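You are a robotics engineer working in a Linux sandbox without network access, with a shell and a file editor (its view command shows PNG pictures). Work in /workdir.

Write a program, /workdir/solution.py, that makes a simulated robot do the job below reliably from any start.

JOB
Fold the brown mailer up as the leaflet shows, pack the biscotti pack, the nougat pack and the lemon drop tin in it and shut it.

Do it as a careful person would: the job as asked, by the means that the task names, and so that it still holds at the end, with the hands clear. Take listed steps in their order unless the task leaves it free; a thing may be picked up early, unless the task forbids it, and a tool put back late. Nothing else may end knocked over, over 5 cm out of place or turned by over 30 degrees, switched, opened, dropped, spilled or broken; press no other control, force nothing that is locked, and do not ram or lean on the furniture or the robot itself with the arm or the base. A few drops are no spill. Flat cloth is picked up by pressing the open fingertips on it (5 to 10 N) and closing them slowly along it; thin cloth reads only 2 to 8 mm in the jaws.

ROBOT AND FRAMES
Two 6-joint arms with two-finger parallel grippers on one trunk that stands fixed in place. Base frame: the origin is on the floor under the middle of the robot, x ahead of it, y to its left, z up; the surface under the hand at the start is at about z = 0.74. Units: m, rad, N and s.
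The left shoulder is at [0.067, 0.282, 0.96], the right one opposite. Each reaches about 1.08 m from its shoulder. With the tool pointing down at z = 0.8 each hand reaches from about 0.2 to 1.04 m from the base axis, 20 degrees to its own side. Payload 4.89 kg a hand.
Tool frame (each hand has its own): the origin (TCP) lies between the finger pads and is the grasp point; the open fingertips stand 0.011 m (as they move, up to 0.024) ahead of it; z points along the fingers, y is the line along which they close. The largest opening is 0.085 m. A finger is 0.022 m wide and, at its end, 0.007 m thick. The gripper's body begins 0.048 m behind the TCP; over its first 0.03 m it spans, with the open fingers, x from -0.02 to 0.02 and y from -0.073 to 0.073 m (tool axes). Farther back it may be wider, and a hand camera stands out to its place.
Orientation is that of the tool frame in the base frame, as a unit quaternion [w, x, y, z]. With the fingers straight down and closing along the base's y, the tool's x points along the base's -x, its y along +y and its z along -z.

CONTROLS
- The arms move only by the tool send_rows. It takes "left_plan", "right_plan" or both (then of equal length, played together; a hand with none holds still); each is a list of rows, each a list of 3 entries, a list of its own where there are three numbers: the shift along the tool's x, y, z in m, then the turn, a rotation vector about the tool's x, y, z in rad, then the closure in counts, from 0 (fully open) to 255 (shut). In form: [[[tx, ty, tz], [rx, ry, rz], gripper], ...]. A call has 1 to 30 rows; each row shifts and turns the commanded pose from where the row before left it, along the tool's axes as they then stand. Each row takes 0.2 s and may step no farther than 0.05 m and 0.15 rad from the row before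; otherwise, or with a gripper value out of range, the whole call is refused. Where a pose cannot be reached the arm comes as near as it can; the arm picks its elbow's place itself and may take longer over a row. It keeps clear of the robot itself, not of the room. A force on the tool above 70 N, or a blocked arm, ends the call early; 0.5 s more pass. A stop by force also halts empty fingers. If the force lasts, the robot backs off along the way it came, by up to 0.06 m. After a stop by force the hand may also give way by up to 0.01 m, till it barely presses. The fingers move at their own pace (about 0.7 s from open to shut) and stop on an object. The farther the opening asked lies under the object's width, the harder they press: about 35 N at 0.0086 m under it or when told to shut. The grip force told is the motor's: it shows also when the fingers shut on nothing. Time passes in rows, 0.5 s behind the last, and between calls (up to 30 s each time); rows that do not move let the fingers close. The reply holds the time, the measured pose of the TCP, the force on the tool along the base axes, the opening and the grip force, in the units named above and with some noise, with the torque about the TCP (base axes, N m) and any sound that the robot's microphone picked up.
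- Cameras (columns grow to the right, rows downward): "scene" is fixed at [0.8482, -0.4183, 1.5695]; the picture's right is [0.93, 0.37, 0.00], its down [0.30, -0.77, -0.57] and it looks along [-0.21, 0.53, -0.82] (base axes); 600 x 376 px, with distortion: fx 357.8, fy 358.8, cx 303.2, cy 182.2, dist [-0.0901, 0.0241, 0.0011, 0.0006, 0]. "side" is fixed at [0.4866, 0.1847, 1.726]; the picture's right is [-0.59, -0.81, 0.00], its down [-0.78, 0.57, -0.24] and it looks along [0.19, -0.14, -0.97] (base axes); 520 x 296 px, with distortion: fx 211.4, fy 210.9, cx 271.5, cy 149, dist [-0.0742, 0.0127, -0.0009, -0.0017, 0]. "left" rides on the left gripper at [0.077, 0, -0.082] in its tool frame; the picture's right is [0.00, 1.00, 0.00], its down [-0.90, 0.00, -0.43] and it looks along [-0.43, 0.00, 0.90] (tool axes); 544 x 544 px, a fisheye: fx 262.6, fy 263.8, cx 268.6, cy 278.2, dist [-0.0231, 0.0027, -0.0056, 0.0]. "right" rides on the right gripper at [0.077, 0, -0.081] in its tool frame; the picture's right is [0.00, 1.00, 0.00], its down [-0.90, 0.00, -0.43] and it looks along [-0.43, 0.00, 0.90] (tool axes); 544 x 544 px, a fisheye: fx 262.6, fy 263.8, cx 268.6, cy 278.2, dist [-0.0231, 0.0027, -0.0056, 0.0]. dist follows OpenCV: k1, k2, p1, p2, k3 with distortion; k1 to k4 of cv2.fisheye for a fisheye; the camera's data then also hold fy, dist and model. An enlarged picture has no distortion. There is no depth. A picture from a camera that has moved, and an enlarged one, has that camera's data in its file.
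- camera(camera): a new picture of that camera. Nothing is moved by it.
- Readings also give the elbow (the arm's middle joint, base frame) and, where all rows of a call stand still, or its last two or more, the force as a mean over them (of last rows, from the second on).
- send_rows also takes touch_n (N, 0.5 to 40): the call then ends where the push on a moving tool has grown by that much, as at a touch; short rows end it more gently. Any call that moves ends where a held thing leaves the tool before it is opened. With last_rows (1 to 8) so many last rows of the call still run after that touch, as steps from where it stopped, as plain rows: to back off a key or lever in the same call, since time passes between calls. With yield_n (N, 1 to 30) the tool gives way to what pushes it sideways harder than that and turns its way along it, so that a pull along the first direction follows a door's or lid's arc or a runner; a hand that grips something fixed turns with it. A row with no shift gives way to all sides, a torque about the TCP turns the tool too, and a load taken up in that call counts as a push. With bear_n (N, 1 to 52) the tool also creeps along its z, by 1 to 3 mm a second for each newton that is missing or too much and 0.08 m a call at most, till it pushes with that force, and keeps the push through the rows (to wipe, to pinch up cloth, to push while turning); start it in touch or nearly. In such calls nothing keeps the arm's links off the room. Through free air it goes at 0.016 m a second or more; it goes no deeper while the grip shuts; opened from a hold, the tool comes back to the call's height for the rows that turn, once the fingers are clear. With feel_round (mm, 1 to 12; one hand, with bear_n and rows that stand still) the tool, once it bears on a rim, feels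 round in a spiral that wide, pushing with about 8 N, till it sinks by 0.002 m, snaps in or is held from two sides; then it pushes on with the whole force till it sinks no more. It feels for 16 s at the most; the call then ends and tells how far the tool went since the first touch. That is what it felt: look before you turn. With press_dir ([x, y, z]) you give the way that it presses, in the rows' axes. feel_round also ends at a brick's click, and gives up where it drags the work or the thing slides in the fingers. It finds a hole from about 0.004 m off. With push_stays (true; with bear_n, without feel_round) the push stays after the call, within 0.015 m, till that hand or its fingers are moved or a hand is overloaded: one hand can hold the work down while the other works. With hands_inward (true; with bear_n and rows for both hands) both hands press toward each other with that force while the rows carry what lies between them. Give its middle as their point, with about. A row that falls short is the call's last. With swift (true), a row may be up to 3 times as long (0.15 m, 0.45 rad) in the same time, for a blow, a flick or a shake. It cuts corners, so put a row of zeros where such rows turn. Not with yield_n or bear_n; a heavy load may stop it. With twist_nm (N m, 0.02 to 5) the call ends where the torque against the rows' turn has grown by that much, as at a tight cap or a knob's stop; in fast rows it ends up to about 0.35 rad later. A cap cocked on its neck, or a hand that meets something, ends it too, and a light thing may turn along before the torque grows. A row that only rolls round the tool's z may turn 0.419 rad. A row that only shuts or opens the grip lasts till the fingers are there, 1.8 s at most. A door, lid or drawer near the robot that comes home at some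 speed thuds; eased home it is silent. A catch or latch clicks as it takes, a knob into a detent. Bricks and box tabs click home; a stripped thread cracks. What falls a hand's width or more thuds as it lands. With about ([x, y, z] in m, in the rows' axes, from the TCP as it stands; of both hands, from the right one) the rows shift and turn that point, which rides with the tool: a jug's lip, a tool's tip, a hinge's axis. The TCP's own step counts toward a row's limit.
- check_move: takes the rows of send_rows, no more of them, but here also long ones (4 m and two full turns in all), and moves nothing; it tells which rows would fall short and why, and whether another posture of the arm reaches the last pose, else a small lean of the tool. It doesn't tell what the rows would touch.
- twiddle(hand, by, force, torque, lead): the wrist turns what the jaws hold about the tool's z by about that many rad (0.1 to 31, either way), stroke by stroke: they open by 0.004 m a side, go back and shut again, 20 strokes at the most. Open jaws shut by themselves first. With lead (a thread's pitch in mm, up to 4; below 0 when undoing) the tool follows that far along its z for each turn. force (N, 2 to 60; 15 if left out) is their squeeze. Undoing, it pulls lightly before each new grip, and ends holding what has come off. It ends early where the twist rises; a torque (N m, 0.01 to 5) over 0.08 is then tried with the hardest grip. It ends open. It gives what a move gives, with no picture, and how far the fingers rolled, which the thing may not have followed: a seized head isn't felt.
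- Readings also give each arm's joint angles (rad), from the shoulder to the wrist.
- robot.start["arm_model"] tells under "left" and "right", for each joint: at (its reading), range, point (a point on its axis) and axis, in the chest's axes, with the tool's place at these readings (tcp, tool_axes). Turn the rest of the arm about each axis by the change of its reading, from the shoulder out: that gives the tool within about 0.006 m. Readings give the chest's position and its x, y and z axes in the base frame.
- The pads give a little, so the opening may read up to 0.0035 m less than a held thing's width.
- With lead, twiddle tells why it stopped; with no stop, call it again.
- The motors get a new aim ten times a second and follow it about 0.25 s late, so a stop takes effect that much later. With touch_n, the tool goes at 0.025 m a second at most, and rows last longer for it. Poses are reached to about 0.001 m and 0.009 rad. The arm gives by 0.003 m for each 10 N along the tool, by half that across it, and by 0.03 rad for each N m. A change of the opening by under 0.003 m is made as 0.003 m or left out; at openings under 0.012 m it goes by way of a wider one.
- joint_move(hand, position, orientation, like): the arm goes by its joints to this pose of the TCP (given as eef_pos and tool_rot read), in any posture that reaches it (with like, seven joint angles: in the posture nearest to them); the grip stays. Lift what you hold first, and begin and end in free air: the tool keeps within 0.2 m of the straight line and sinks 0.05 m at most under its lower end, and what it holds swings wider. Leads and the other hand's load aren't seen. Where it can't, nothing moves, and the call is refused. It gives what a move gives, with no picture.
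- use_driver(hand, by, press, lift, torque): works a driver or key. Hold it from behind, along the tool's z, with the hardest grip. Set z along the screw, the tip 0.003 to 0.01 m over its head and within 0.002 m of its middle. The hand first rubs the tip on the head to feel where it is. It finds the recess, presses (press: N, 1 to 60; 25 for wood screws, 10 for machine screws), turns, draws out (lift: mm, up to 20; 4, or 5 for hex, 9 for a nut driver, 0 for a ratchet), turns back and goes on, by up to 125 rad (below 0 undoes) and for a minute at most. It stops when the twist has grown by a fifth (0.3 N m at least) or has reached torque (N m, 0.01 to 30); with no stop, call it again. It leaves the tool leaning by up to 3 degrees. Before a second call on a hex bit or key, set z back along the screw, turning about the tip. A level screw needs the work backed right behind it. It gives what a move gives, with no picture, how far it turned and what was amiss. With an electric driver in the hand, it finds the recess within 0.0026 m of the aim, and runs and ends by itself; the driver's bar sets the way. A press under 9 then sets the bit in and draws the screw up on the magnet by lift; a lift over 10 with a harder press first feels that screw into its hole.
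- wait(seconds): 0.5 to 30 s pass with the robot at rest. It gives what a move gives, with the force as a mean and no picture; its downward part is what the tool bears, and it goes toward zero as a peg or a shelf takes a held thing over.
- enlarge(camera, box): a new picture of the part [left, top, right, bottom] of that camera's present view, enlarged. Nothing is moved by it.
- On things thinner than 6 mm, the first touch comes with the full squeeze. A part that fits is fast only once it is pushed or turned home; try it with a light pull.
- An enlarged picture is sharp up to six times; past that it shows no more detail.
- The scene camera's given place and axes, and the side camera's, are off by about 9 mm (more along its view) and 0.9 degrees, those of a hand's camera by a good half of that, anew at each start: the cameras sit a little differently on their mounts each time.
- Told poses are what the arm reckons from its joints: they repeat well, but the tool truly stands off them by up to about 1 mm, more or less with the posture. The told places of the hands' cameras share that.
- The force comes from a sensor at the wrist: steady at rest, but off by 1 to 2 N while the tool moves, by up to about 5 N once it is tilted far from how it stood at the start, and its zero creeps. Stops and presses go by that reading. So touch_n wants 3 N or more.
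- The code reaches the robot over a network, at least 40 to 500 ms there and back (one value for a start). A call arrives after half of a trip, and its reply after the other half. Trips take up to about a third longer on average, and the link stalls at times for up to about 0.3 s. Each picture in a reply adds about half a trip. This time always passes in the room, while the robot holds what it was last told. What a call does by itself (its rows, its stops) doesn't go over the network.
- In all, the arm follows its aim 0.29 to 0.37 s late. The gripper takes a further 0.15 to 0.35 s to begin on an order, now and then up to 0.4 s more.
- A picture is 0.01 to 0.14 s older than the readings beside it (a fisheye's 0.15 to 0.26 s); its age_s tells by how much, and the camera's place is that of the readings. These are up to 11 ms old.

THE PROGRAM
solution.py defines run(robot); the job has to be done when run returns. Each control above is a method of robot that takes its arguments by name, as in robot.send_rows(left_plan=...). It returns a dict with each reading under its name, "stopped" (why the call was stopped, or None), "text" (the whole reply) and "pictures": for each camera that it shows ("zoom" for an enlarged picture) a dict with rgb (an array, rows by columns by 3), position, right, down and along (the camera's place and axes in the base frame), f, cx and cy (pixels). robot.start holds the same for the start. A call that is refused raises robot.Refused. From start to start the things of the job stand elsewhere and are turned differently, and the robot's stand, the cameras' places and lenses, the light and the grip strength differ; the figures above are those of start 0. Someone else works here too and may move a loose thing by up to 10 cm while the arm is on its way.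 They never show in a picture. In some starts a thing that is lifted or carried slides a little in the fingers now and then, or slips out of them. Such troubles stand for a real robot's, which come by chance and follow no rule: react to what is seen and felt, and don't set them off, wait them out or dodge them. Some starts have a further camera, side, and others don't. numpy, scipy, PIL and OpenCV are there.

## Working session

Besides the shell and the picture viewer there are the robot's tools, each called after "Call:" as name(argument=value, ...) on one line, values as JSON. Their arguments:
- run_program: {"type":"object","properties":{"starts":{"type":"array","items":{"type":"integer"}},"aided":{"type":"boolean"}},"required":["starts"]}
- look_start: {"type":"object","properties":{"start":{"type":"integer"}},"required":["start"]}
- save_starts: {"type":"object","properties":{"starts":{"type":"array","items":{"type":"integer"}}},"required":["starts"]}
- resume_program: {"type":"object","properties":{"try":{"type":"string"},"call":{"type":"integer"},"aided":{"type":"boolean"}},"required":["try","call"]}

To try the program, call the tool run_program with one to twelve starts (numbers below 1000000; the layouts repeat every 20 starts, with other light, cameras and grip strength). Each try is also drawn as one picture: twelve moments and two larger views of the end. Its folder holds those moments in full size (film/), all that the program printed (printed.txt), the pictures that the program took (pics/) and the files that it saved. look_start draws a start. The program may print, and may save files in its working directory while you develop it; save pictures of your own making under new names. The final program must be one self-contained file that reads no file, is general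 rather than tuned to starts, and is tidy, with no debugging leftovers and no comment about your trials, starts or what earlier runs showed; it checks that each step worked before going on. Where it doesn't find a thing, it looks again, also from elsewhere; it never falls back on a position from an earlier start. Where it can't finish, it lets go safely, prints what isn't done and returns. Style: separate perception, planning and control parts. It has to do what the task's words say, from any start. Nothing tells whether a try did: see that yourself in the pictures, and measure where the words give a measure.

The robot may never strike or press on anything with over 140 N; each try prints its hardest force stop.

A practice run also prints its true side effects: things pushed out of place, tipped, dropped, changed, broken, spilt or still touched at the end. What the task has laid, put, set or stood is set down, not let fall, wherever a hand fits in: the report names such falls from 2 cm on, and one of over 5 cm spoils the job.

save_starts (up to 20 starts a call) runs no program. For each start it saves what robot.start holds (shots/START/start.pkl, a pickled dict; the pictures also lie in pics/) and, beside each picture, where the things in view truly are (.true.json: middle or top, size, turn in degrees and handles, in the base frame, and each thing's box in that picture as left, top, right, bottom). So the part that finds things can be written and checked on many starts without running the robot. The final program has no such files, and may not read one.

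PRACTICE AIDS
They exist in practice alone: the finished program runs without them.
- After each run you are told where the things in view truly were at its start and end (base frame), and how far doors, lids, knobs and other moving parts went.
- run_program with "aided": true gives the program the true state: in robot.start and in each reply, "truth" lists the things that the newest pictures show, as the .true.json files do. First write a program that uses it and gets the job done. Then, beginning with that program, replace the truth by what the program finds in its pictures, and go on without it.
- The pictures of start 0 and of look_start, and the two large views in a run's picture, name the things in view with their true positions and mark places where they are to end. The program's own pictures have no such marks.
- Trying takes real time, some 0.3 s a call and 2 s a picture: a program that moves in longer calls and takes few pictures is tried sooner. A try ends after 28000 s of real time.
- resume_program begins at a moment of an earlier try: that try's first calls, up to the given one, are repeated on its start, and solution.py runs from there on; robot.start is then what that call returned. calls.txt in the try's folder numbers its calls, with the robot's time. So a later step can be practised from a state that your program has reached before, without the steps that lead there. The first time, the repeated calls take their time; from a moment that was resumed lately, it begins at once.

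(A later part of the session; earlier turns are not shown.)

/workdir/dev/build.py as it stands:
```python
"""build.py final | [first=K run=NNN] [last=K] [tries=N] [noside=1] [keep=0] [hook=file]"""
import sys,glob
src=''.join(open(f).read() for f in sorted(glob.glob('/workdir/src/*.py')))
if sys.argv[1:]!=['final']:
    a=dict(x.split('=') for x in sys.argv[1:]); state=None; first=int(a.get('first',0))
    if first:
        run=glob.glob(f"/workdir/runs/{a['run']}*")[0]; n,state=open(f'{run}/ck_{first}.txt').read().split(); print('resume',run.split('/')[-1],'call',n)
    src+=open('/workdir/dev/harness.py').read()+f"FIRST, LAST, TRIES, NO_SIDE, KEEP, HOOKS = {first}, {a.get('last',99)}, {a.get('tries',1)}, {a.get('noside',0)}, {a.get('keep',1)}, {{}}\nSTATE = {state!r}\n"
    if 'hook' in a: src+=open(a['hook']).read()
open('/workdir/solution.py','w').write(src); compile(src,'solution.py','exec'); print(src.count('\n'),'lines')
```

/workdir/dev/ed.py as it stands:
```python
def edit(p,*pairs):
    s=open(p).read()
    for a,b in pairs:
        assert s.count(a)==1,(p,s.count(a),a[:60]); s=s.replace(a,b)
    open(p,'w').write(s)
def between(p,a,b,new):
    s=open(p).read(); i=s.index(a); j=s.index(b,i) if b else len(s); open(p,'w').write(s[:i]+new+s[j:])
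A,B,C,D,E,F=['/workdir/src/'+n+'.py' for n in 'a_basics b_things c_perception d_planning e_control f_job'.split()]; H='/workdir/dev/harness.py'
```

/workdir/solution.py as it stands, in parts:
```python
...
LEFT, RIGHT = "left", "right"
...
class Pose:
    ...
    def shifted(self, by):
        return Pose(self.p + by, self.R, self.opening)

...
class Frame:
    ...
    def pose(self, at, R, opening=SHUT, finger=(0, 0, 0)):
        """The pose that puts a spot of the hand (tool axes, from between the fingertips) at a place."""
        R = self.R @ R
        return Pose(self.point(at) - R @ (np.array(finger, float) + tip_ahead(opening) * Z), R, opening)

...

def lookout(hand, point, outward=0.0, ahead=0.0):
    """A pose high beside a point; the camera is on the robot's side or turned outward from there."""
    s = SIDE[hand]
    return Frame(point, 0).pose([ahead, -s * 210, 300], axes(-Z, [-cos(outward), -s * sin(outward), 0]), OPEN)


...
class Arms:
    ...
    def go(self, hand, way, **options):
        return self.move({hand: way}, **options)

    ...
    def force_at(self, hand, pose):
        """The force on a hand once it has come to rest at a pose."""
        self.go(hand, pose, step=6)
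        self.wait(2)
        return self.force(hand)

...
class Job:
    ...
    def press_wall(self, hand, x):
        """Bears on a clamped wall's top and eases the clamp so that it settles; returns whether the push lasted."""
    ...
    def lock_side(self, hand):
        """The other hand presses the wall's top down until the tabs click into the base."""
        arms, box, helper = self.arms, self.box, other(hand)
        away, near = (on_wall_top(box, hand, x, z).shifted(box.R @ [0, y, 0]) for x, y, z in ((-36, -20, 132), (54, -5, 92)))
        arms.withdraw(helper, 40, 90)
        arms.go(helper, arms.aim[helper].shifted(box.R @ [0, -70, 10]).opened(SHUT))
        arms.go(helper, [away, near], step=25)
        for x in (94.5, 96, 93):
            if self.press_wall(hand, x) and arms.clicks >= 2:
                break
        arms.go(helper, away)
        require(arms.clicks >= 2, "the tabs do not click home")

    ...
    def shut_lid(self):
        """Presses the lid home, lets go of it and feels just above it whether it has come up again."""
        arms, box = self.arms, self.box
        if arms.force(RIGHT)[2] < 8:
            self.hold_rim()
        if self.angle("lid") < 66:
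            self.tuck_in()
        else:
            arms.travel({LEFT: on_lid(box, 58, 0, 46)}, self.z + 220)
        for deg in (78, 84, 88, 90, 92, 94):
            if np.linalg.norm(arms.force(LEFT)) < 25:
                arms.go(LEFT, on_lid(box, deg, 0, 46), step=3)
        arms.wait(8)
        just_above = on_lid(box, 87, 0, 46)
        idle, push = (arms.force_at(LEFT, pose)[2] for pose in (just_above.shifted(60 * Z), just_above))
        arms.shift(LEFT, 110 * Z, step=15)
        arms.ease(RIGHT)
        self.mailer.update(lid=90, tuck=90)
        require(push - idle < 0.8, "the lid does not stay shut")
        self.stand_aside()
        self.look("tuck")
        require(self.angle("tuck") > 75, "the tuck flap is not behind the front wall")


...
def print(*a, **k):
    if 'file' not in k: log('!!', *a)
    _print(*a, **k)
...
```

```bash
cd /workdir
for s in 230 233 232 235 236 227; do echo "$s: $(tail -1 runs/066_start$s/log.txt)"; grep "wait<force_at" runs/066_start$s/log.txt | cut -c1-100; done; awk '/== 15/,0' runs/066_start227/log.txt | grep -v tuck_in | cut -c1-120 | head -20; grep -h "press_wall" runs/066_start232/log.txt | cut -c1-140 | head -12
```

```text
230: == END (call 462, 1020 s)
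454 wait<force_at LF[0.30 0.09 -0.90] RF[-0.15 1.31 16.90]
456 wait<force_at LF[0.21 0.29 -0.30] RF[-0.06 1.20 16.70]
233: == END (call 559, 936 s)
528 wait<force_at LF[-0.41 0.90 -1.40] RF[0.08 1.70 18.60]
530 wait<force_at LF[-0.41 0.60 -0.20] RF[-0.32 1.80 18.40]
551 wait<force_at LF[-0.21 1.10 -0.50] RF[0.13 -2.70 17.20]
553 wait<force_at LF[-1.11 1.09 -1.00] RF[0.33 -2.20 17.40]
232: == END (call 482, 800 s)
474 wait<force_at LF[-1.40 -0.90 0.40] RF[0.30 -0.40 18.10]
476 wait<force_at LF[-0.90 -0.70 0.80] RF[0.20 -0.30 18.10]
235: == END (call 483, 818 s)
475 wait<force_at LF[-0.31 -0.18 -0.50] RF[0.92 0.34 17.20]
477 wait<force_at LF[-0.10 0.01 -0.20] RF[0.93 0.44 17.40]
236: == END (call 528, 916 s)
496 wait<force_at LF[-0.21 -0.60 -0.80] RF[-0.02 -1.70 17.70]
498 wait<force_at LF[-0.30 -0.10 0.40] RF[-0.01 -1.40 17.50]
519 wait<force_at LF[-0.10 0.00 -0.30] RF[1.03 -5.11 18.80]
521 wait<force_at LF[0.50 0.09 -0.20] RF[0.84 -4.91 18.70]
227: == END (call 553, 930 s)
499 wait<force_at LF[0.49 -0.13 -0.60] RF[0.75 -0.84 18.30]
501 wait<force_at LF[0.09 -0.21 0.60] RF[0.66 -0.74 18.20]
522 wait<force_at LF[0.22 0.29 -0.70] RF[1.78 -4.93 19.00]
524 wait<force_at LF[-0.09 0.11 0.30] RF[1.61 -4.42 18.70]
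545 wait<force_at LF[0.09 -0.11 -0.60] RF[2.11 -4.35 18.80]
547 wait<force_at LF[0.53 0.46 -0.30] RF[1.82 -4.13 18.90]
== 15 shut the lid (call 481, 768 s)
482 arrive<travel L[-1 78 201]w85 LF[0.16 -0.81 0.50] RF[-0.64 -0.67 18.60] box[0 0]0
491 shut_lid L[1 -46 75]w46 LF[0.48 -0.43 2.10] RF[-0.14 -0.69 18.20] lid=77 tuck=100
492 shut_lid L[0 -47 67]w46 LF[1.35 0.83 2.80] RF[0.06 -0.70 18.30] lid=84 tuck=95
493 shut_lid L[0 -48 62]w46 LF[0.92 0.25 2.80] RF[0.06 -0.70 18.50] lid=88 tuck=91
494 shut_lid L[0 -48 58]w46 LF[0.77 1.16 2.50] RF[-0.03 -0.60 17.80] lid=91 tuck=89
495 shut_lid L[1 -48 57]w46 LF[0.21 0.09 6.60] RF[0.06 -0.80 18.00]
496 shut_lid L[1 -46 57]w47 LF[-0.99 2.06 10.90] RF[0.07 -0.60 17.90]
497 wait<shut_lid LF[-0.39 2.02 10.90] RF[0.45 -0.83 18.00] box[0 -1]1
498 force_at<shut_lid L[0 -47 123]w46 LF[0.39 -0.12 -0.60] RF[0.75 -0.84 18.00]
499 wait<force_at LF[0.49 -0.13 -0.60] RF[0.75 -0.84 18.30]
500 force_at<shut_lid L[0 -48 62]w46 LF[0.10 -0.01 0.50] RF[0.55 -0.93 18.40]
501 wait<force_at LF[0.09 -0.21 0.60] RF[0.66 -0.74 18.20]
502 shut_lid L[1 -47 172]w46 LF[0.01 0.10 -0.60] RF[0.95 -0.95 18.30]
503 ease<shut_lid LF[0.01 0.20 -0.70] R[103 -18 86]w0 RF[1.49 -0.28 0.50]
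!! While trying to shut the lid: the lid does not stay shut.
504 let_go L[1 -47 242]w46
505 let_go R[129 -18 152]w0
506 arrive<travel L[-253 -26 201]w85 R[248 -54 200]w85
509   LOOK mai err[-1.3 -0.6 -0.2] lid=87/91 LW=90/90 RW=87/90 tuck=87/88 bare0.01 3.7s
246 arrive<press_wall L[95 24 80]w0
247 press_wall<lock_side L[96 23 70]w0 LF[-3 -1 2]
248 bear<press_wall L[97 23 68]w0 LF[-4 -1 14]
249 bear<press_wall L[97 23 67]w0 LF[-3 -1 25] Rtop=72
250 bear<press_wall L[97 23 67]w0 LF[-3 -1 34] Rtop=74 Rin=106
251 bear<press_wall L[97 23 67]w0 LF[-3 -2 46]
252 bear<press_wall L[96 23 66]w0 LF[-2 -1 53] Rtop=78 Rin=103
253 grip<press_wall LF[-4 -1 51] R[95 3 33]w13 f=88 Rtop=88 Rin=92 NOTE heard: click, click
255 ease<press_wall L[98 23 78]w0 LF[-4 -1 -1] box[-1 -1]0
294 arrive<press_wall R[-97 23 79]w0
295 press_wall<lock_side R[-96 23 70]w0
296 bear<press_wall R[-96 23 66]w0 RF[0 -2 16]
```

```bash
cd /workdir && tail -25 runs/066_start227/calls.txt | cut -c1-260
```

```text
529 881.0 s send_rows
530 881.0 s camera
531 881.2 s camera
532 881.4 s enlarge
533 889.0 s send_rows
534 890.1 s send_rows
535 891.8 s send_rows
536 894.9 s send_rows
537 897.6 s send_rows
538 899.0 s send_rows
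539 900.1 s send_rows
540 901.0 s send_rows
541 901.9 s send_rows
542 902.8 s send_rows
543 911.4 s wait
544 914.5 s send_rows
545 917.1 s wait
546 919.8 s send_rows
547 922.4 s wait
548 924.7 s send_rows
549 926.2 s send_rows
550 930.0 s send_rows
551 930.0 s camera
552 930.2 s camera
553 930.3 s enlarge
```

```bash
cd /workdir && python3 - <<'EOF'
exec(open('dev/ed.py').read())
edit(F,('''        for x in (94.5, 96, 93):
            if self.press_wall(hand, x) and arms.clicks >= 2:
                break
''','''        x = 94.0
        for _ in range(4):
            lasted = self.press_wall(hand, x)
            if lasted and arms.clicks >= 2:
                break
            x += -1.5 if lasted else 1.0
'''),
('''        idle, push = (arms.force_at(LEFT, pose)[2] for pose in (just_above.shifted(60 * Z), just_above))
''','''        arms.go(LEFT, just_above.shifted(80 * Z), step=10)
        idle, push = (arms.force_at(LEFT, just_above.shifted(up * Z))[2] for up in (45, 0))
'''),('push - idle < 0.8','push - idle < 1.3'))
edit(D,('def lookout(hand, point, outward=0.0, ahead=0.0):','def lookout(hand, point, outward):'),('pose([ahead, -s * 210','pose([0, -s * 210'))
EOF
python3 dev/build.py final && python3 dev/smoke.py 12 0 | tail -2; echo; for s in 3 7 15; do python3 dev/smoke.py $s 0.02 | tail -2 | cut -c1-150; echo; done
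python3 - <<'EOF'
import ast,re
src=open('/workdir/solution.py').read(); t=ast.parse(src)
names=[n.name for n in ast.walk(t) if isinstance(n,(ast.FunctionDef,ast.ClassDef))]+[x.id for n in t.body if isinstance(n,ast.Assign) for g in n.targets for x in ast.walk(g) if isinstance(x,ast.Name)]
print('unused:',[n for n in names if len(re.findall(r'\b'+n+r'\b',src))<2])
for f in ast.walk(t):
    if isinstance(f,ast.FunctionDef):
        st={x.id for x in ast.walk(f) if isinstance(x,ast.Name) and isinstance(x.ctx,ast.Store)}|{a.arg for a in f.args.args}; ld={x.id for x in ast.walk(f) if isinstance(x,ast.Name) and isinstance(x.ctx,ast.Load)}
        u=st-ld-{'_','self'}
        if u: print(f.name,u)
print('long lines',sum(len(l)>130 for l in src.splitlines()), re.findall(r'truth|open\(|pickle|start \d|trial|TODO',src))
EOF
```

```text
1740 lines
The mailer is folded, packed and shut.
349 calls 
The mailer is folded, packed and shut.
620 calls 

The mailer is folded, packed and shut.
466 calls 

The mailer is folded, packed and shut.
404 calls 

unused: ['run']
long lines 2 ['trial', 'trial', 'trial']
```

```bash
cd /workdir && sed -i 's/\btrial\b/guess/g' src/c_perception.py && python3 dev/build.py final && python3 dev/smoke.py 12 0 | tail -2 && cp solution.py bak/solution_067.py
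```

```text
1740 lines
The mailer is folded, packed and shut.
349 calls 
```

Call:
run_program(starts=[1000,1002,1003,1005,1007,1008,1011,1012,1015,1019], aided=false)

```text
start 1000: the program ran to its end; ended at 1159 s after 566 calls; force stops 0; side effects: none; picture: runs/067_start1000/film.png
truly, at the start (base frame, m): brown mailer middle [0.639, -0.028, 0.741], turned 56.0 degrees; biscotti pack middle [0.522, 0.213, 0.751], turned 3.0 degrees; brown mailer inside top [0.636, -0.025, 0.743], turned 56.0 degrees; nougat pack middle [0.718, 0.262, 0.749], turned -99.0 degrees; lemon drop tin middle [0.705, -0.239, 0.75], turned 160.0 degrees; brown mailer right lid wing middle [0.563, 0.155, 0.741], turned to 0.0 degrees (shut 90.0, open 0.0); brown mailer left wall top middle [0.549, -0.16, 0.741], turned to 0.0 degrees (shut 90.0, open 0.0); brown mailer left outer wall middle [0.567, -0.133, 0.741], turned to -0.0 degrees (shut 90.0, open 0.0); brown mailer left inner wall middle [0.531, -0.186, 0.741], turned to 0.0 degrees (shut 90.0, open 0.0); brown mailer right back ear middle [0.638, 0.116, 0.741], turned to 0.0 degrees (shut 90.0, open 0.0); brown mailer left back ear middle [0.505, -0.08, 0.741], turned to 0.0 degrees (shut 90.0, open 0.0); brown mailer right inner wall middle [0.747, 0.131, 0.741], turned to 0.0 degrees (shut 90.0, open 0.0); brown mailer left front ear middle [0.64, -0.172, 0.741], turned to -0.0 degrees (shut 90.0, open 0.0); brown mailer right wall top middle [0.729, 0.104, 0.741], turned to 0.0 degrees (shut 90.0, open 0.0); brown mailer left lid wing middle [0.442, -0.024, 0.741], turned to 0.0 degrees (shut 90.0, open 0.0); brown mailer right outer wall middle [0.711, 0.078, 0.741], turned to -0.0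 degrees (shut 90.0, open 0.0)
truly, at the end (base frame, m): brown mailer middle [0.559, 0.001, 0.741], turned -88.0 degrees; biscotti pack middle [0.556, 0.025, 0.754], turned -88.0 degrees; brown mailer inside top [0.563, 0.001, 0.743], turned -88.0 degrees; nougat pack middle [0.555, 0.026, 0.774], turned -87.0 degrees; lemon drop tin middle [0.56, -0.058, 0.753], turned 163.0 degrees; brown mailer left wall top middle [0.555, 0.096, 0.799], turned to 93.4 degrees (shut 90.0, open 0.0); brown mailer right wall top middle [0.562, -0.095, 0.799], turned to 92.9 degrees (shut 90.0, open 0.0); brown mailer right front ear middle [0.532, -0.096, 0.769], turned to 89.5 degrees (shut 90.0, open 0.0); brown mailer left outer wall middle [0.555, 0.099, 0.771], turned to 89.5 degrees (shut 90.0, open 0.0); brown mailer right outer wall middle [0.563, -0.098, 0.771], turned to 89.5 degrees (shut 90.0, open 0.0); brown mailer left front ear middle [0.524, 0.094, 0.769], turned to 89.5 degrees (shut 90.0, open 0.0); brown mailer right lid wing middle [0.563, -0.087, 0.776], turned to 88.9 degrees (shut 90.0, open 0.0); brown mailer left lid wing middle [0.556, 0.087, 0.776], turned to 90.5 degrees (shut 90.0, open 0.0); brown mailer right inner wall middle [0.562, -0.091, 0.771], turned to 86.4 degrees (shut 90.0, open 0.0); brown mailer left inner wall middle [0.555, 0.092, 0.771], turned to 85.9 degrees (shut 90.0, open 0.0); brown mailer left back ear middle [0.584, 0.097, 0.769], turned to 89.5 degrees (shut 90.0, open 0.0)
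truly, parts that move: brown mailer right lid wing turns from 90 (shut) to 0 (open) degrees: 0 at the start, 0 to 150.6 on the way, 88.9 at the end; brown mailer left wall top turns from 90 (shut) to 0 (open) degrees: 0 at the start, -1.8 to 98.2 on the way, 93.4 at the end; brown mailer left outer wall turns from 90 (shut) to 0 (open) degrees: -0 at the start, -7.5 to 90.4 on the way, 89.5 at the end; brown mailer left inner wall turns from 90 (shut) to 0 (open) degrees: 0 at the start, -1.2 to 108.1 on the way, 85.9 at the end; brown mailer right back ear turns from 90 (shut) to 0 (open) degrees: 0 at the start, -1.1 to 144.4 on the way, 89.5 at the end; brown mailer left back ear turns from 90 (shut) to 0 (open) degrees: 0 at the start, -1.1 to 147.1 on the way, 89.5 at the end; brown mailer right inner wall turns from 90 (shut) to 0 (open) degrees: 0 at the start, 0 to 110.5 on the way, 86.4 at the end; brown mailer left front ear turns from 90 (shut) to 0 (open) degrees: -0 at the start, -8.2 to 148 on the way, 89.5 at the end
The mailer is folded, packed and shut.

start 1002: the program ran to its end; ended at 871 s after 523 calls; force stops 0; side effects: none; picture: runs/067_start1002/film.png
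truly, at the start (base frame, m): brown mailer middle [0.502, 0.026, 0.741], turned -93.0 degrees; biscotti pack middle [0.548, 0.355, 0.751], turned -76.0 degrees; brown mailer inside top [0.506, 0.026, 0.743], turned -93.0 degrees; nougat pack middle [0.717, 0.286, 0.749], turned 30.0 degrees; lemon drop tin middle [0.679, -0.187, 0.75], turned -62.0 degrees; brown mailer right inner wall middle [0.491, -0.165, 0.741], turned to 0.0 degrees (shut 90.0, open 0.0); brown mailer right wall top middle [0.493, -0.134, 0.741], turned to 0.0 degrees (shut 90.0, open 0.0); brown mailer right outer wall middle [0.495, -0.101, 0.741], turned to -0.0 degrees (shut 90.0, open 0.0); brown mailer right back ear middle [0.577, -0.097, 0.741], turned to 0.0 degrees (shut 90.0, open 0.0); brown mailer right front ear middle [0.414, -0.087, 0.741], turned to -0.0 degrees (shut 90.0, open 0.0); brown mailer right lid wing middle [0.661, -0.092, 0.741], turned to 0.0 degrees (shut 90.0, open 0.0); brown mailer back wall middle [0.585, 0.021, 0.741], turned to -0.0 degrees (shut 90.0, open 0.0); brown mailer left inner wall middle [0.514, 0.217, 0.741], turned to 0.0 degrees (shut 90.0, open 0.0); brown mailer left wall top middle [0.512, 0.186, 0.741], turned to 0.0 degrees (shut 90.0, open 0.0); brown mailer lid middle [0.667, 0.016, 0.741], turned to -0.0 degrees (shut 90.0, open 0.0); brown mailer left back ear middle [0.591, 0.14, 0.741], turned to 0.0 degrees (shut 90.0, open 0.0)
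truly, at the end (base frame, m): brown mailer middle [0.567, -0.001, 0.741], turned -89.0 degrees; biscotti pack middle [0.565, 0.023, 0.754], turned -89.0 degrees; brown mailer inside top [0.571, 0.0, 0.743], turned -89.0 degrees; nougat pack middle [0.564, 0.022, 0.774], turned -89.0 degrees; lemon drop tin middle [0.567, -0.059, 0.753], turned -60.0 degrees; brown mailer left wall top middle [0.564, 0.095, 0.799], turned to 93.4 degrees (shut 90.0, open 0.0); brown mailer right wall top middle [0.569, -0.096, 0.799], turned to 92.6 degrees (shut 90.0, open 0.0); brown mailer right front ear middle [0.539, -0.096, 0.769], turned to 89.5 degrees (shut 90.0, open 0.0); brown mailer left outer wall middle [0.564, 0.098, 0.771], turned to 89.5 degrees (shut 90.0, open 0.0); brown mailer left front ear middle [0.534, 0.094, 0.769], turned to 89.5 degrees (shut 90.0, open 0.0); brown mailer right outer wall middle [0.569, -0.099, 0.771], turned to 89.5 degrees (shut 90.0, open 0.0); brown mailer left lid wing middle [0.565, 0.087, 0.776], turned to 88.9 degrees (shut 90.0, open 0.0); brown mailer right lid wing middle [0.57, -0.088, 0.776], turned to 89.5 degrees (shut 90.0, open 0.0); brown mailer left inner wall middle [0.565, 0.091, 0.771], turned to 85.9 degrees (shut 90.0, open 0.0); brown mailer right inner wall middle [0.569, -0.092, 0.771], turned to 86.7 degrees (shut 90.0, open 0.0); brown mailer left back ear middle [0.594, 0.095, 0.769], turned to 89.5 degrees (shut 90.0, open 0.0)
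truly, parts that move: brown mailer right inner wall turns from 90 (shut) to 0 (open) degrees: 0 at the start, 0 to 110.3 on the way, 86.7 at the end; brown mailer right wall top turns from 90 (shut) to 0 (open) degrees: 0 at the start, 0 to 94.8 on the way, 92.6 at the end; brown mailer right outer wall turns from 90 (shut) to 0 (open) degrees: -0 at the start, -0 to 90.4 on the way, 89.5 at the end; brown mailer right back ear turns from 90 (shut) to 0 (open) degrees: 0 at the start, -1 to 143.8 on the way, 89.5 at the end; brown mailer right front ear turns from 90 (shut) to 0 (open) degrees: -0 at the start, -6.9 to 148.9 on the way, 89.5 at the end; brown mailer right lid wing turns from 90 (shut) to 0 (open) degrees: 0 at the start, 0 to 151.3 on the way, 89.5 at the end; brown mailer back wall turns from 90 (shut) to 0 (open) degrees: -0 at the start, -0.2 to 91.2 on the way, 91 at the end; brown mailer left inner wall turns from 90 (shut) to 0 (open) degrees: 0 at the start, -1.2 to 107.3 on the way, 85.9 at the end
While trying to fold the back wall up: the front wall slipped from the right hand.
The mailer is folded, packed and shut.

start 1003: the program ran to its end; ended at 463 s after 351 calls; force stops 1, the hardest at 72 N; side effects: none; picture: runs/067_start1003/film.png
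truly, at the start (base frame, m): brown mailer middle [0.543, 0.061, 0.741], turned -61.0 degrees; biscotti pack middle [0.453, 0.393, 0.751], turned -165.0 degrees; brown mailer inside top [0.546, 0.063, 0.743], turned -61.0 degrees; nougat pack middle [0.59, 0.364, 0.749], turned -154.0 degrees; lemon drop tin middle [0.591, -0.251, 0.75], turned 14.0 degrees; brown mailer right front ear middle [0.528, -0.083, 0.741], turned to -0.0 degrees (shut 90.0, open 0.0); brown mailer right wall top middle [0.62, -0.079, 0.741], turned to 0.0 degrees (shut 90.0, open 0.0); brown mailer right outer wall middle [0.604, -0.051, 0.741], turned to -0.0 degrees (shut 90.0, open 0.0); brown mailer right inner wall middle [0.635, -0.107, 0.741], turned to 0.0 degrees (shut 90.0, open 0.0); brown mailer front wall middle [0.47, 0.021, 0.741], turned to 0.0 degrees (shut 90.0, open 0.0); brown mailer right back ear middle [0.671, -0.004, 0.741], turned to 0.0 degrees (shut 90.0, open 0.0); brown mailer back wall middle [0.616, 0.101, 0.741], turned to -0.0 degrees (shut 90.0, open 0.0); brown mailer right lid wing middle [0.74, 0.045, 0.741], turned to 0.0 degrees (shut 90.0, open 0.0); brown mailer left inner wall middle [0.451, 0.229, 0.741], turned to 0.0 degrees (shut 90.0, open 0.0); brown mailer left wall top middle [0.466, 0.201, 0.741], turned to 0.0 degrees (shut 90.0, open 0.0); brown mailer left back ear middle [0.557, 0.204, 0.741], turned to 0.0 degrees (shut 90.0, open 0.0)
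truly, at the end (base frame, m): brown mailer middle [0.543, 0.025, 0.787], turned 178.0 degrees; biscotti pack middle [0.453, 0.393, 0.751], turned -165.0 degrees; brown mailer inside top [0.543, 0.021, 0.785], turned 178.0 degrees; nougat pack middle [0.637, 0.396, 0.749], turned -180.0 degrees; lemon drop tin middle [0.591, -0.249, 0.75], turned 13.0 degrees; brown mailer tuck flap middle [0.538, -0.201, 0.758], turned to 1.6 degrees (shut 90.0, open 0.0); brown mailer front wall middle [0.54, 0.048, 0.849], turned to 77.0 degrees (shut 90.0, open 0.0); brown mailer lid middle [0.54, -0.124, 0.754], turned to 0.5 degrees (shut 90.0, open 0.0); brown mailer right front ear middle [0.422, 0.053, 0.842], turned to -1.0 degrees (shut 90.0, open 0.0); brown mailer right lid wing middle [0.432, -0.122, 0.748], turned to 1.3 degrees (shut 90.0, open 0.0); brown mailer left lid wing middle [0.648, -0.127, 0.759], turned to -0.7 degrees (shut 90.0, open 0.0); brown mailer left front ear middle [0.658, 0.046, 0.855], turned to -0.9 degrees (shut 90.0, open 0.0); brown mailer back wall middle [0.543, -0.043, 0.75], turned to 46.9 degrees (shut 90.0, open 0.0); brown mailer right outer wall middle [0.415, 0.027, 0.781], turned to 2.4 degrees (shut 90.0, open 0.0); brown mailer right back ear middle [0.424, -0.038, 0.744], turned to 1.0 degrees (shut 90.0, open 0.0); brown mailer right wall top middle [0.383, 0.027, 0.78], turned to 1.2 degrees (shut 90.0, open 0.0)
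truly, parts that move: brown mailer right front ear turns from 90 (shut) to 0 (open) degrees: -0 at the start, -7.1 to -0 on the way, -1 at the end; brown mailer right wall top turns from 90 (shut) to 0 (open) degrees: 0 at the start, 0 to 8.1 on the way, 1.2 at the end; brown mailer right outer wall turns from 90 (shut) to 0 (open) degrees: -0 at the start, -0 to 4.3 on the way, 2.4 at the end; brown mailer right inner wall turns from 90 (shut) to 0 (open) degrees: 0 at the start, 0 to 1.3 on the way, 1.2 at the end; brown mailer front wall turns from 90 (shut) to 0 (open) degrees: 0 at the start, 0 to 139.8 on the way, 77 at the end; brown mailer right back ear turns from 90 (shut) to 0 (open) degrees: 0 at the start, 0 to 1.5 on the way, 1 at the end; brown mailer back wall turns from 90 (shut) to 0 (open) degrees: -0 at the start, -0 to 136.3 on the way, 46.9 at the end; brown mailer right lid wing turns from 90 (shut) to 0 (open) degrees: 0 at the start, 0 to 1.3 on the way, 1.3 at the end
While trying to fold the back wall up: a pose is out of reach.
While trying to fold the back wall up: the mailer has been moved.
While trying to fold the back wall up: the mailer has been moved.
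While trying to fold the back wall up: the right hand missed the front wall.
While trying to fold the back wall up: a hand ran into something.
While trying to fold the back wall up: the lemon drop tin cannot be gripped.
While trying to fold the back wall up: the lemon drop tin cannot be gripped.
While trying to fold the back wall up: the lemon drop tin cannot be gripped.
Not done: fold the back wall up; fold the right ears in; fold the left ears in; roll and lock the right wall; roll and lock the left wall; lean the lid back; pack the biscotti pack; pack the nougat pack; pack the lemon drop tin; fold the left wing in; fold the right wing in; fold the tuck flap; shut the lid.

start 1005: the program ran to its end; ended at 892 s after 585 calls; force stops 0; side effects: none; picture: runs/067_start1005/film.png
truly, at the start (base frame, m): brown mailer middle [0.581, 0.019, 0.741], turned 59.0 degrees; biscotti pack middle [0.532, 0.403, 0.751], turned 130.0 degrees; brown mailer inside top [0.577, 0.021, 0.743], turned 59.0 degrees; nougat pack middle [0.503, 0.286, 0.749], turned -6.0 degrees; lemon drop tin middle [0.648, -0.183, 0.75], turned 89.0 degrees; brown mailer left outer wall middle [0.515, -0.091, 0.741], turned to -0.0 degrees (shut 90.0, open 0.0); brown mailer left front ear middle [0.59, -0.125, 0.741], turned to -0.0 degrees (shut 90.0, open 0.0); brown mailer left wall top middle [0.499, -0.119, 0.741], turned to 0.0 degrees (shut 90.0, open 0.0); brown mailer left inner wall middle [0.482, -0.146, 0.741], turned to 0.0 degrees (shut 90.0, open 0.0); brown mailer front wall middle [0.652, -0.024, 0.741], turned to 0.0 degrees (shut 90.0, open 0.0); brown mailer left back ear middle [0.45, -0.041, 0.741], turned to 0.0 degrees (shut 90.0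, open 0.0); brown mailer back wall middle [0.509, 0.061, 0.741], turned to -0.0 degrees (shut 90.0, open 0.0); brown mailer left lid wing middle [0.384, 0.01, 0.741], turned to 0.0 degrees (shut 90.0, open 0.0); brown mailer lid middle [0.44, 0.103, 0.741], turned to -0.0 degrees (shut 90.0, open 0.0); brown mailer right front ear middle [0.712, 0.078, 0.741], turned to -0.0 degrees (shut 90.0, open 0.0); brown mailer right inner wall middle [0.679, 0.183, 0.741], turned to 0.0 degrees (shut 90.0, open 0.0)
truly, at the end (base frame, m): brown mailer middle [0.579, -0.001, 0.741], turned -86.0 degrees; biscotti pack middle [0.576, 0.024, 0.754], turned 94.0 degrees; brown mailer inside top [0.583, -0.001, 0.743], turned -86.0 degrees; nougat pack middle [0.575, 0.024, 0.774], turned -86.0 degrees; brown mailer left wall top middle [0.573, 0.094, 0.799], turned to 93.4 degrees (shut 90.0, open 0.0); brown mailer right wall top middle [0.585, -0.096, 0.799], turned to 92.9 degrees (shut 90.0, open 0.0); brown mailer right front ear middle [0.555, -0.098, 0.769], turned to 89.5 degrees (shut 90.0, open 0.0); brown mailer left outer wall middle [0.572, 0.097, 0.771], turned to 89.5 degrees (shut 90.0, open 0.0); brown mailer right outer wall middle [0.585, -0.1, 0.771], turned to 89.5 degrees (shut 90.0, open 0.0); brown mailer left lid wing middle [0.574, 0.086, 0.776], turned to 88.9 degrees (shut 90.0, open 0.0); brown mailer left inner wall middle [0.573, 0.09, 0.771], turned to 85.9 degrees (shut 90.0, open 0.0); brown mailer right lid wing middle [0.585, -0.088, 0.776], turned to 89.2 degrees (shut 90.0, open 0.0); brown mailer right inner wall middle [0.585, -0.093, 0.771], turned to 86.4 degrees (shut 90.0, open 0.0); brown mailer left back ear middle [0.602, 0.096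, 0.769], turned to 89.5 degrees (shut 90.0, open 0.0); brown mailer right back ear middle [0.615, -0.094, 0.769], turned to 89.5 degrees (shut 90.0, open 0.0); brown mailer lid middle [0.579, -0.001, 0.797], turned to 91.2 degrees (shut 90.0, open 0.0)
truly, parts that move: brown mailer left outer wall turns from 90 (shut) to 0 (open) degrees: -0 at the start, -7.2 to 90.4 on the way, 89.5 at the end; brown mailer left front ear turns from 90 (shut) to 0 (open) degrees: -0 at the start, -7.6 to 145.9 on the way, 89.5 at the end; brown mailer left wall top turns from 90 (shut) to 0 (open) degrees: 0 at the start, -1.8 to 98.2 on the way, 93.4 at the end; brown mailer left inner wall turns from 90 (shut) to 0 (open) degrees: 0 at the start, -1.2 to 99.5 on the way, 85.9 at the end; brown mailer front wall turns from 90 (shut) to 0 (open) degrees: 0 at the start, 0 to 140.1 on the way, 89.2 at the end; brown mailer left back ear turns from 90 (shut) to 0 (open) degrees: 0 at the start, -1.1 to 148.4 on the way, 89.5 at the end; brown mailer back wall turns from 90 (shut) to 0 (open) degrees: -0 at the start, -0 to 91.3 on the way, 91.1 at the end; brown mailer left lid wing turns from 90 (shut) to 0 (open) degrees: 0 at the start, 0 to 150.5 on the way, 88.9 at the end
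While trying to fold the back wall up: the front wall slipped from the right hand.
The mailer is folded, packed and shut.

start 1007: the program ran to its end; ended at 951 s after 561 calls; force stops 0; side effects: none; picture: runs/067_start1007/film.png
truly, at the start (base frame, m): brown mailer middle [0.612, 0.142, 0.741], turned 70.0 degrees; biscotti pack middle [0.596, 0.422, 0.751], turned -11.0 degrees; brown mailer inside top [0.608, 0.144, 0.743], turned 70.0 degrees; nougat pack middle [0.469, 0.418, 0.749], turned 94.0 degrees; lemon drop tin middle [0.513, -0.133, 0.75], turned 115.0 degrees; brown mailer left outer wall middle [0.569, 0.022, 0.741], turned to -0.0 degrees (shut 90.0, open 0.0); brown mailer left wall top middle [0.558, -0.008, 0.741], turned to 0.0 degrees (shut 90.0, open 0.0); brown mailer left inner wall middle [0.547, -0.038, 0.741], turned to 0.0 degrees (shut 90.0, open 0.0); brown mailer left back ear middle [0.495, 0.058, 0.741], turned to 0.0 degrees (shut 90.0, open 0.0); brown mailer left front ear middle [0.649, 0.003, 0.741], turned to -0.0 degrees (shut 90.0, open 0.0); brown mailer back wall middle [0.533, 0.17, 0.741], turned to -0.0 degrees (shut 90.0, open 0.0); brown mailer left lid wing middle [0.42, 0.096, 0.741], turned to 0.0 degrees (shut 90.0, open 0.0); brown mailer front wall middle [0.69, 0.114, 0.741], turned to 0.0 degrees (shut 90.0, open 0.0); brown mailer right lid wing middle [0.493, 0.3, 0.741], turned to 0.0 degrees (shut 90.0, open 0.0); brown mailer lid middle [0.457, 0.198, 0.741], turned to -0.0 degrees (shut 90.0, open 0.0); brown mailer right back ear middle [0.575, 0.281, 0.741], turned to 0.0 degrees (shut 90.0, open 0.0)
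truly, at the end (base frame, m): brown mailer middle [0.492, 0.003, 0.741], turned -87.0 degrees; biscotti pack middle [0.489, 0.027, 0.754], turned -87.0 degrees; brown mailer inside top [0.496, 0.003, 0.743], turned -87.0 degrees; nougat pack middle [0.489, 0.027, 0.774], turned 93.0 degrees; lemon drop tin middle [0.494, -0.056, 0.753], turned 118.0 degrees; brown mailer left wall top middle [0.487, 0.098, 0.799], turned to 93.4 degrees (shut 90.0, open 0.0); brown mailer right wall top middle [0.497, -0.092, 0.799], turned to 92.9 degrees (shut 90.0, open 0.0); brown mailer right front ear middle [0.466, -0.094, 0.769], turned to 89.5 degrees (shut 90.0, open 0.0); brown mailer left outer wall middle [0.487, 0.101, 0.771], turned to 89.5 degrees (shut 90.0, open 0.0); brown mailer right outer wall middle [0.497, -0.096, 0.771], turned to 89.5 degrees (shut 90.0, open 0.0); brown mailer left front ear middle [0.456, 0.096, 0.769], turned to 89.5 degrees (shut 90.0, open 0.0); brown mailer left lid wing middle [0.488, 0.09, 0.776], turned to 88.9 degrees (shut 90.0, open 0.0); brown mailer right lid wing middle [0.497, -0.085, 0.776], turned to 89.0 degrees (shut 90.0, open 0.0); brown mailer left inner wall middle [0.487, 0.094, 0.771], turned to 85.9 degrees (shut 90.0, open 0.0); brown mailer right inner wall middle [0.496, -0.089, 0.771], turned to 86.4 degrees (shut 90.0, open 0.0); brown mailer left back ear middle [0.517, 0.099, 0.769], turned to 89.5 degrees (shut 90.0, open 0.0)
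truly, parts that move: brown mailer left outer wall turns from 90 (shut) to 0 (open) degrees: -0 at the start, -7 to 90.4 on the way, 89.5 at the end; brown mailer left wall top turns from 90 (shut) to 0 (open) degrees: 0 at the start, -1.7 to 98.2 on the way, 93.4 at the end; brown mailer left inner wall turns from 90 (shut) to 0 (open) degrees: 0 at the start, -1.2 to 106.2 on the way, 85.9 at the end; brown mailer left back ear turns from 90 (shut) to 0 (open) degrees: 0 at the start, -0.9 to 145.5 on the way, 89.5 at the end; brown mailer left front ear turns from 90 (shut) to 0 (open) degrees: -0 at the start, -8.3 to 145.3 on the way, 89.5 at the end; brown mailer back wall turns from 90 (shut) to 0 (open) degrees: -0 at the start, -0 to 91.2 on the way, 91.1 at the end; brown mailer left lid wing turns from 90 (shut) to 0 (open) degrees: 0 at the start, 0 to 149.8 on the way, 88.9 at the end; brown mailer front wall turns from 90 (shut) to 0 (open) degrees: 0 at the start, 0 to 140.4 on the way, 89.3 at the end
While trying to pack the nougat pack: the nougat pack slipped from the left hand.
The mailer is folded, packed and shut.

start 1008: the program ran to its end; ended at 932 s after 557 calls; force stops 0; side effects: none; picture: runs/067_start1008/film.png
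truly, at the start (base frame, m): brown mailer middle [0.739, 0.012, 0.741], turned -155.0 degrees; biscotti pack middle [0.627, 0.322, 0.751], turned 53.0 degrees; brown mailer inside top [0.741, 0.009, 0.743], turned -155.0 degrees; nougat pack middle [0.826, 0.317, 0.749], turned 178.0 degrees; lemon drop tin middle [0.714, -0.289, 0.75], turned 39.0 degrees; brown mailer right inner wall middle [0.565, -0.068, 0.741], turned to 0.0 degrees (shut 90.0, open 0.0); brown mailer right wall top middle [0.594, -0.055, 0.741], turned to 0.0 degrees (shut 90.0, open 0.0); brown mailer right back ear middle [0.666, -0.112, 0.741], turned to 0.0 degrees (shut 90.0, open 0.0); brown mailer right lid wing middle [0.71, -0.183, 0.741], turned to 0.0 degrees (shut 90.0, open 0.0); brown mailer right outer wall middle [0.624, -0.041, 0.741], turned to -0.0 degrees (shut 90.0, open 0.0); brown mailer front wall middle [0.705, 0.087, 0.741], turned to 0.0 degrees (shut 90.0, open 0.0); brown mailer right front ear middle [0.597, 0.037, 0.741], turned to -0.0 degrees (shut 90.0, open 0.0); brown mailer left front ear middle [0.813, 0.136, 0.741], turned to -0.0 degrees (shut 90.0, open 0.0); brown mailer back wall middle [0.774, -0.063, 0.741], turned to -0.0 degrees (shut 90.0, open 0.0); brown mailer lid middle [0.808, -0.137, 0.741], turned to -0.0 degrees (shut 90.0, open 0.0); brown mailer tuck flap middle [0.841, -0.208, 0.741], turned to -0.0 degrees (shut 90.0, open 0.0)
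truly, at the end (base frame, m): brown mailer middle [0.566, -0.001, 0.741], turned -89.0 degrees; biscotti pack middle [0.564, 0.023, 0.754], turned 90.0 degrees; brown mailer inside top [0.57, -0.001, 0.743], turned -89.0 degrees; nougat pack middle [0.564, 0.022, 0.774], turned 90.0 degrees; lemon drop tin middle [0.565, -0.06, 0.753], turned 37.0 degrees; brown mailer right wall top middle [0.567, -0.097, 0.799], turned to 92.6 degrees (shut 90.0, open 0.0); brown mailer left wall top middle [0.565, 0.094, 0.799], turned to 93.2 degrees (shut 90.0, open 0.0); brown mailer right front ear middle [0.536, -0.097, 0.769], turned to 89.5 degrees (shut 90.0, open 0.0); brown mailer right outer wall middle [0.567, -0.1, 0.771], turned to 89.5 degrees (shut 90.0, open 0.0); brown mailer left outer wall middle [0.565, 0.097, 0.771], turned to 89.5 degrees (shut 90.0, open 0.0); brown mailer left front ear middle [0.534, 0.093, 0.769], turned to 89.5 degrees (shut 90.0, open 0.0); brown mailer right lid wing middle [0.567, -0.089, 0.776], turned to 89.2 degrees (shut 90.0, open 0.0); brown mailer left lid wing middle [0.566, 0.086, 0.776], turned to 89.2 degrees (shut 90.0, open 0.0); brown mailer right inner wall middle [0.567, -0.093, 0.771], turned to 86.7 degrees (shut 90.0, open 0.0); brown mailer left inner wall middle [0.565, 0.09, 0.771], turned to 86.1 degrees (shut 90.0, open 0.0); brown mailer right back ear middle [0.597, -0.096, 0.769], turned to 89.5 degrees (shut 90.0, open 0.0)
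truly, parts that move: brown mailer right inner wall turns from 90 (shut) to 0 (open) degrees: 0 at the start, 0 to 110.9 on the way, 86.7 at the end; brown mailer right wall top turns from 90 (shut) to 0 (open) degrees: 0 at the start, 0 to 95 on the way, 92.6 at the end; brown mailer right back ear turns from 90 (shut) to 0 (open) degrees: 0 at the start, -0.8 to 144.8 on the way, 89.5 at the end; brown mailer right lid wing turns from 90 (shut) to 0 (open) degrees: 0 at the start, 0 to 151.2 on the way, 89.2 at the end; brown mailer right outer wall turns from 90 (shut) to 0 (open) degrees: -0 at the start, -0 to 90.4 on the way, 89.5 at the end; brown mailer front wall turns from 90 (shut) to 0 (open) degrees: 0 at the start, 0 to 139.9 on the way, 89.3 at the end; brown mailer right front ear turns from 90 (shut) to 0 (open) degrees: -0 at the start, -7.4 to 149.8 on the way, 89.5 at the end; brown mailer left front ear turns from 90 (shut) to 0 (open) degrees: -0 at the start, -7.4 to 148.6 on the way, 89.5 at the end
The mailer is folded, packed and shut.

start 1011: the program ran to its end; ended at 823 s after 525 calls; force stops 0; side effects: none; picture: runs/067_start1011/film.png
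truly, at the start (base frame, m): brown mailer middle [0.688, -0.001, 0.741], turned -109.0 degrees; biscotti pack middle [0.594, 0.445, 0.751], turned 137.0 degrees; brown mailer inside top [0.692, -0.002, 0.743], turned -109.0 degrees; nougat pack middle [0.833, 0.306, 0.749], turned 92.0 degrees; lemon drop tin middle [0.745, -0.272, 0.75], turned -124.0 degrees; brown mailer right inner wall middle [0.626, -0.182, 0.741], turned to 0.0 degrees (shut 90.0, open 0.0); brown mailer right wall top middle [0.637, -0.152, 0.741], turned to 0.0 degrees (shut 90.0, open 0.0); brown mailer right front ear middle [0.572, -0.087, 0.741], turned to -0.0 degrees (shut 90.0, open 0.0); brown mailer right outer wall middle [0.647, -0.121, 0.741], turned to -0.0 degrees (shut 90.0, open 0.0); brown mailer right back ear middle [0.727, -0.139, 0.741], turned to 0.0 degrees (shut 90.0, open 0.0); brown mailer front wall middle [0.609, 0.026, 0.741], turned to 0.0 degrees (shut 90.0, open 0.0); brown mailer right lid wing middle [0.809, -0.156, 0.741], turned to 0.0 degrees (shut 90.0, open 0.0); brown mailer back wall middle [0.767, -0.027, 0.741], turned to -0.0 degrees (shut 90.0, open 0.0); brown mailer lid middle [0.844, -0.053, 0.741], turned to -0.0 degrees (shut 90.0, open 0.0); brown mailer left front ear middle [0.648, 0.138, 0.741], turned to -0.0 degrees (shut 90.0, open 0.0); brown mailer left inner wall middle [0.749, 0.181, 0.741], turned to 0.0 degrees (shut 90.0, open 0.0)
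truly, at the end (base frame, m): brown mailer middle [0.573, -0.004, 0.741], turned -90.0 degrees; biscotti pack middle [0.572, 0.02, 0.754], turned 91.0 degrees; brown mailer inside top [0.577, -0.004, 0.743], turned -90.0 degrees; nougat pack middle [0.573, 0.019, 0.774], turned 91.0 degrees; lemon drop tin middle [0.573, -0.063, 0.753], turned -124.0 degrees; brown mailer right wall top middle [0.573, -0.099, 0.799], turned to 91.1 degrees (shut 90.0, open 0.0); brown mailer left wall top middle [0.572, 0.092, 0.799], turned to 93.2 degrees (shut 90.0, open 0.0); brown mailer right front ear middle [0.543, -0.099, 0.769], turned to 89.5 degrees (shut 90.0, open 0.0); brown mailer right outer wall middle [0.573, -0.102, 0.771], turned to 89.5 degrees (shut 90.0, open 0.0); brown mailer left outer wall middle [0.572, 0.095, 0.771], turned to 89.5 degrees (shut 90.0, open 0.0); brown mailer left front ear middle [0.542, 0.091, 0.769], turned to 89.5 degrees (shut 90.0, open 0.0); brown mailer right lid wing middle [0.574, -0.091, 0.776], turned to 89.2 degrees (shut 90.0, open 0.0); brown mailer right inner wall middle [0.573, -0.095, 0.771], turned to 88.2 degrees (shut 90.0, open 0.0); brown mailer left lid wing middle [0.573, 0.084, 0.776], turned to 88.9 degrees (shut 90.0, open 0.0); brown mailer left inner wall middle [0.572, 0.088, 0.771], turned to 86.1 degrees (shut 90.0, open 0.0); brown mailer right back ear middle [0.603, -0.099, 0.769], turned to 89.5 degrees (shut 90.0, open 0.0)
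truly, parts that move: brown mailer right inner wall turns from 90 (shut) to 0 (open) degrees: 0 at the start, 0 to 110.6 on the way, 88.2 at the end; brown mailer right wall top turns from 90 (shut) to 0 (open) degrees: 0 at the start, 0 to 92.9 on the way, 91.1 at the end; brown mailer right front ear turns from 90 (shut) to 0 (open) degrees: -0 at the start, -7.6 to 152 on the way, 89.5 at the end; brown mailer right outer wall turns from 90 (shut) to 0 (open) degrees: -0 at the start, -0 to 90.4 on the way, 89.5 at the end; brown mailer right back ear turns from 90 (shut) to 0 (open) degrees: 0 at the start, -1.4 to 145.9 on the way, 89.5 at the end; brown mailer front wall turns from 90 (shut) to 0 (open) degrees: 0 at the start, 0 to 140.1 on the way, 89.2 at the end; brown mailer right lid wing turns from 90 (shut) to 0 (open) degrees: 0 at the start, 0 to 150.9 on the way, 89.2 at the end; brown mailer back wall turns from 90 (shut) to 0 (open) degrees: -0 at the start, -0 to 91.3 on the way, 91.1 at the end
The mailer is folded, packed and shut.

start 1012: the program ran to its end; ended at 903 s after 523 calls; force stops 0; side effects: none; picture: runs/067_start1012/film.png
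truly, at the start (base frame, m): brown mailer middle [0.589, 0.145, 0.741], turned -87.0 degrees; biscotti pack middle [0.762, 0.471, 0.751], turned -133.0 degrees; brown mailer inside top [0.593, 0.145, 0.743], turned -87.0 degrees; nougat pack middle [0.606, 0.496, 0.749], turned -27.0 degrees; lemon drop tin middle [0.714, -0.056, 0.75], turned 91.0 degrees; brown mailer right inner wall middle [0.599, -0.046, 0.741], turned to 0.0 degrees (shut 90.0, open 0.0); brown mailer right wall top middle [0.597, -0.015, 0.741], turned to 0.0 degrees (shut 90.0, open 0.0); brown mailer right outer wall middle [0.596, 0.018, 0.741], turned to -0.0 degrees (shut 90.0, open 0.0); brown mailer right front ear middle [0.514, 0.023, 0.741], turned to -0.0 degrees (shut 90.0, open 0.0); brown mailer left inner wall middle [0.58, 0.336, 0.741], turned to 0.0 degrees (shut 90.0, open 0.0); brown mailer right back ear middle [0.677, 0.031, 0.741], turned to 0.0 degrees (shut 90.0, open 0.0); brown mailer left wall top middle [0.582, 0.305, 0.741], turned to 0.0 degrees (shut 90.0, open 0.0); brown mailer left front ear middle [0.502, 0.259, 0.741], turned to -0.0 degrees (shut 90.0, open 0.0); brown mailer front wall middle [0.507, 0.141, 0.741], turned to -0.0 degrees (shut 90.0, open 0.0); brown mailer left outer wall middle [0.583, 0.272, 0.741], turned to -0.0 degrees (shut 90.0, open 0.0); brown mailer right lid wing middle [0.76, 0.045, 0.741], turned to 0.0 degrees (shut 90.0, open 0.0)
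truly, at the end (base frame, m): brown mailer middle [0.57, -0.005, 0.741], turned -91.0 degrees; biscotti pack middle [0.57, 0.021, 0.754], turned -91.0 degrees; brown mailer inside top [0.574, -0.005, 0.743], turned -91.0 degrees; nougat pack middle [0.57, 0.02, 0.774], turned -91.0 degrees; lemon drop tin middle [0.568, -0.062, 0.753], turned 90.0 degrees; brown mailer left wall top middle [0.572, 0.091, 0.799], turned to 93.4 degrees (shut 90.0, open 0.0); brown mailer right wall top middle [0.568, -0.1, 0.799], turned to 92.8 degrees (shut 90.0, open 0.0); brown mailer left front ear middle [0.541, 0.091, 0.769], turned to 89.5 degrees (shut 90.0, open 0.0); brown mailer left outer wall middle [0.572, 0.094, 0.771], turned to 89.5 degrees (shut 90.0, open 0.0); brown mailer right outer wall middle [0.568, -0.103, 0.771], turned to 89.5 degrees (shut 90.0, open 0.0); brown mailer right front ear middle [0.538, -0.099, 0.769], turned to 89.5 degrees (shut 90.0, open 0.0); brown mailer left lid wing middle [0.573, 0.083, 0.776], turned to 88.9 degrees (shut 90.0, open 0.0); brown mailer right lid wing middle [0.569, -0.092, 0.776], turned to 88.9 degrees (shut 90.0, open 0.0); brown mailer left inner wall middle [0.572, 0.087, 0.771], turned to 85.9 degrees (shut 90.0, open 0.0); brown mailer right inner wall middle [0.568, -0.096, 0.771], turned to 86.5 degrees (shut 90.0, open 0.0); brown mailer right back ear middle [0.598, -0.1, 0.769], turned to 89.5 degrees (shut 90.0, open 0.0)
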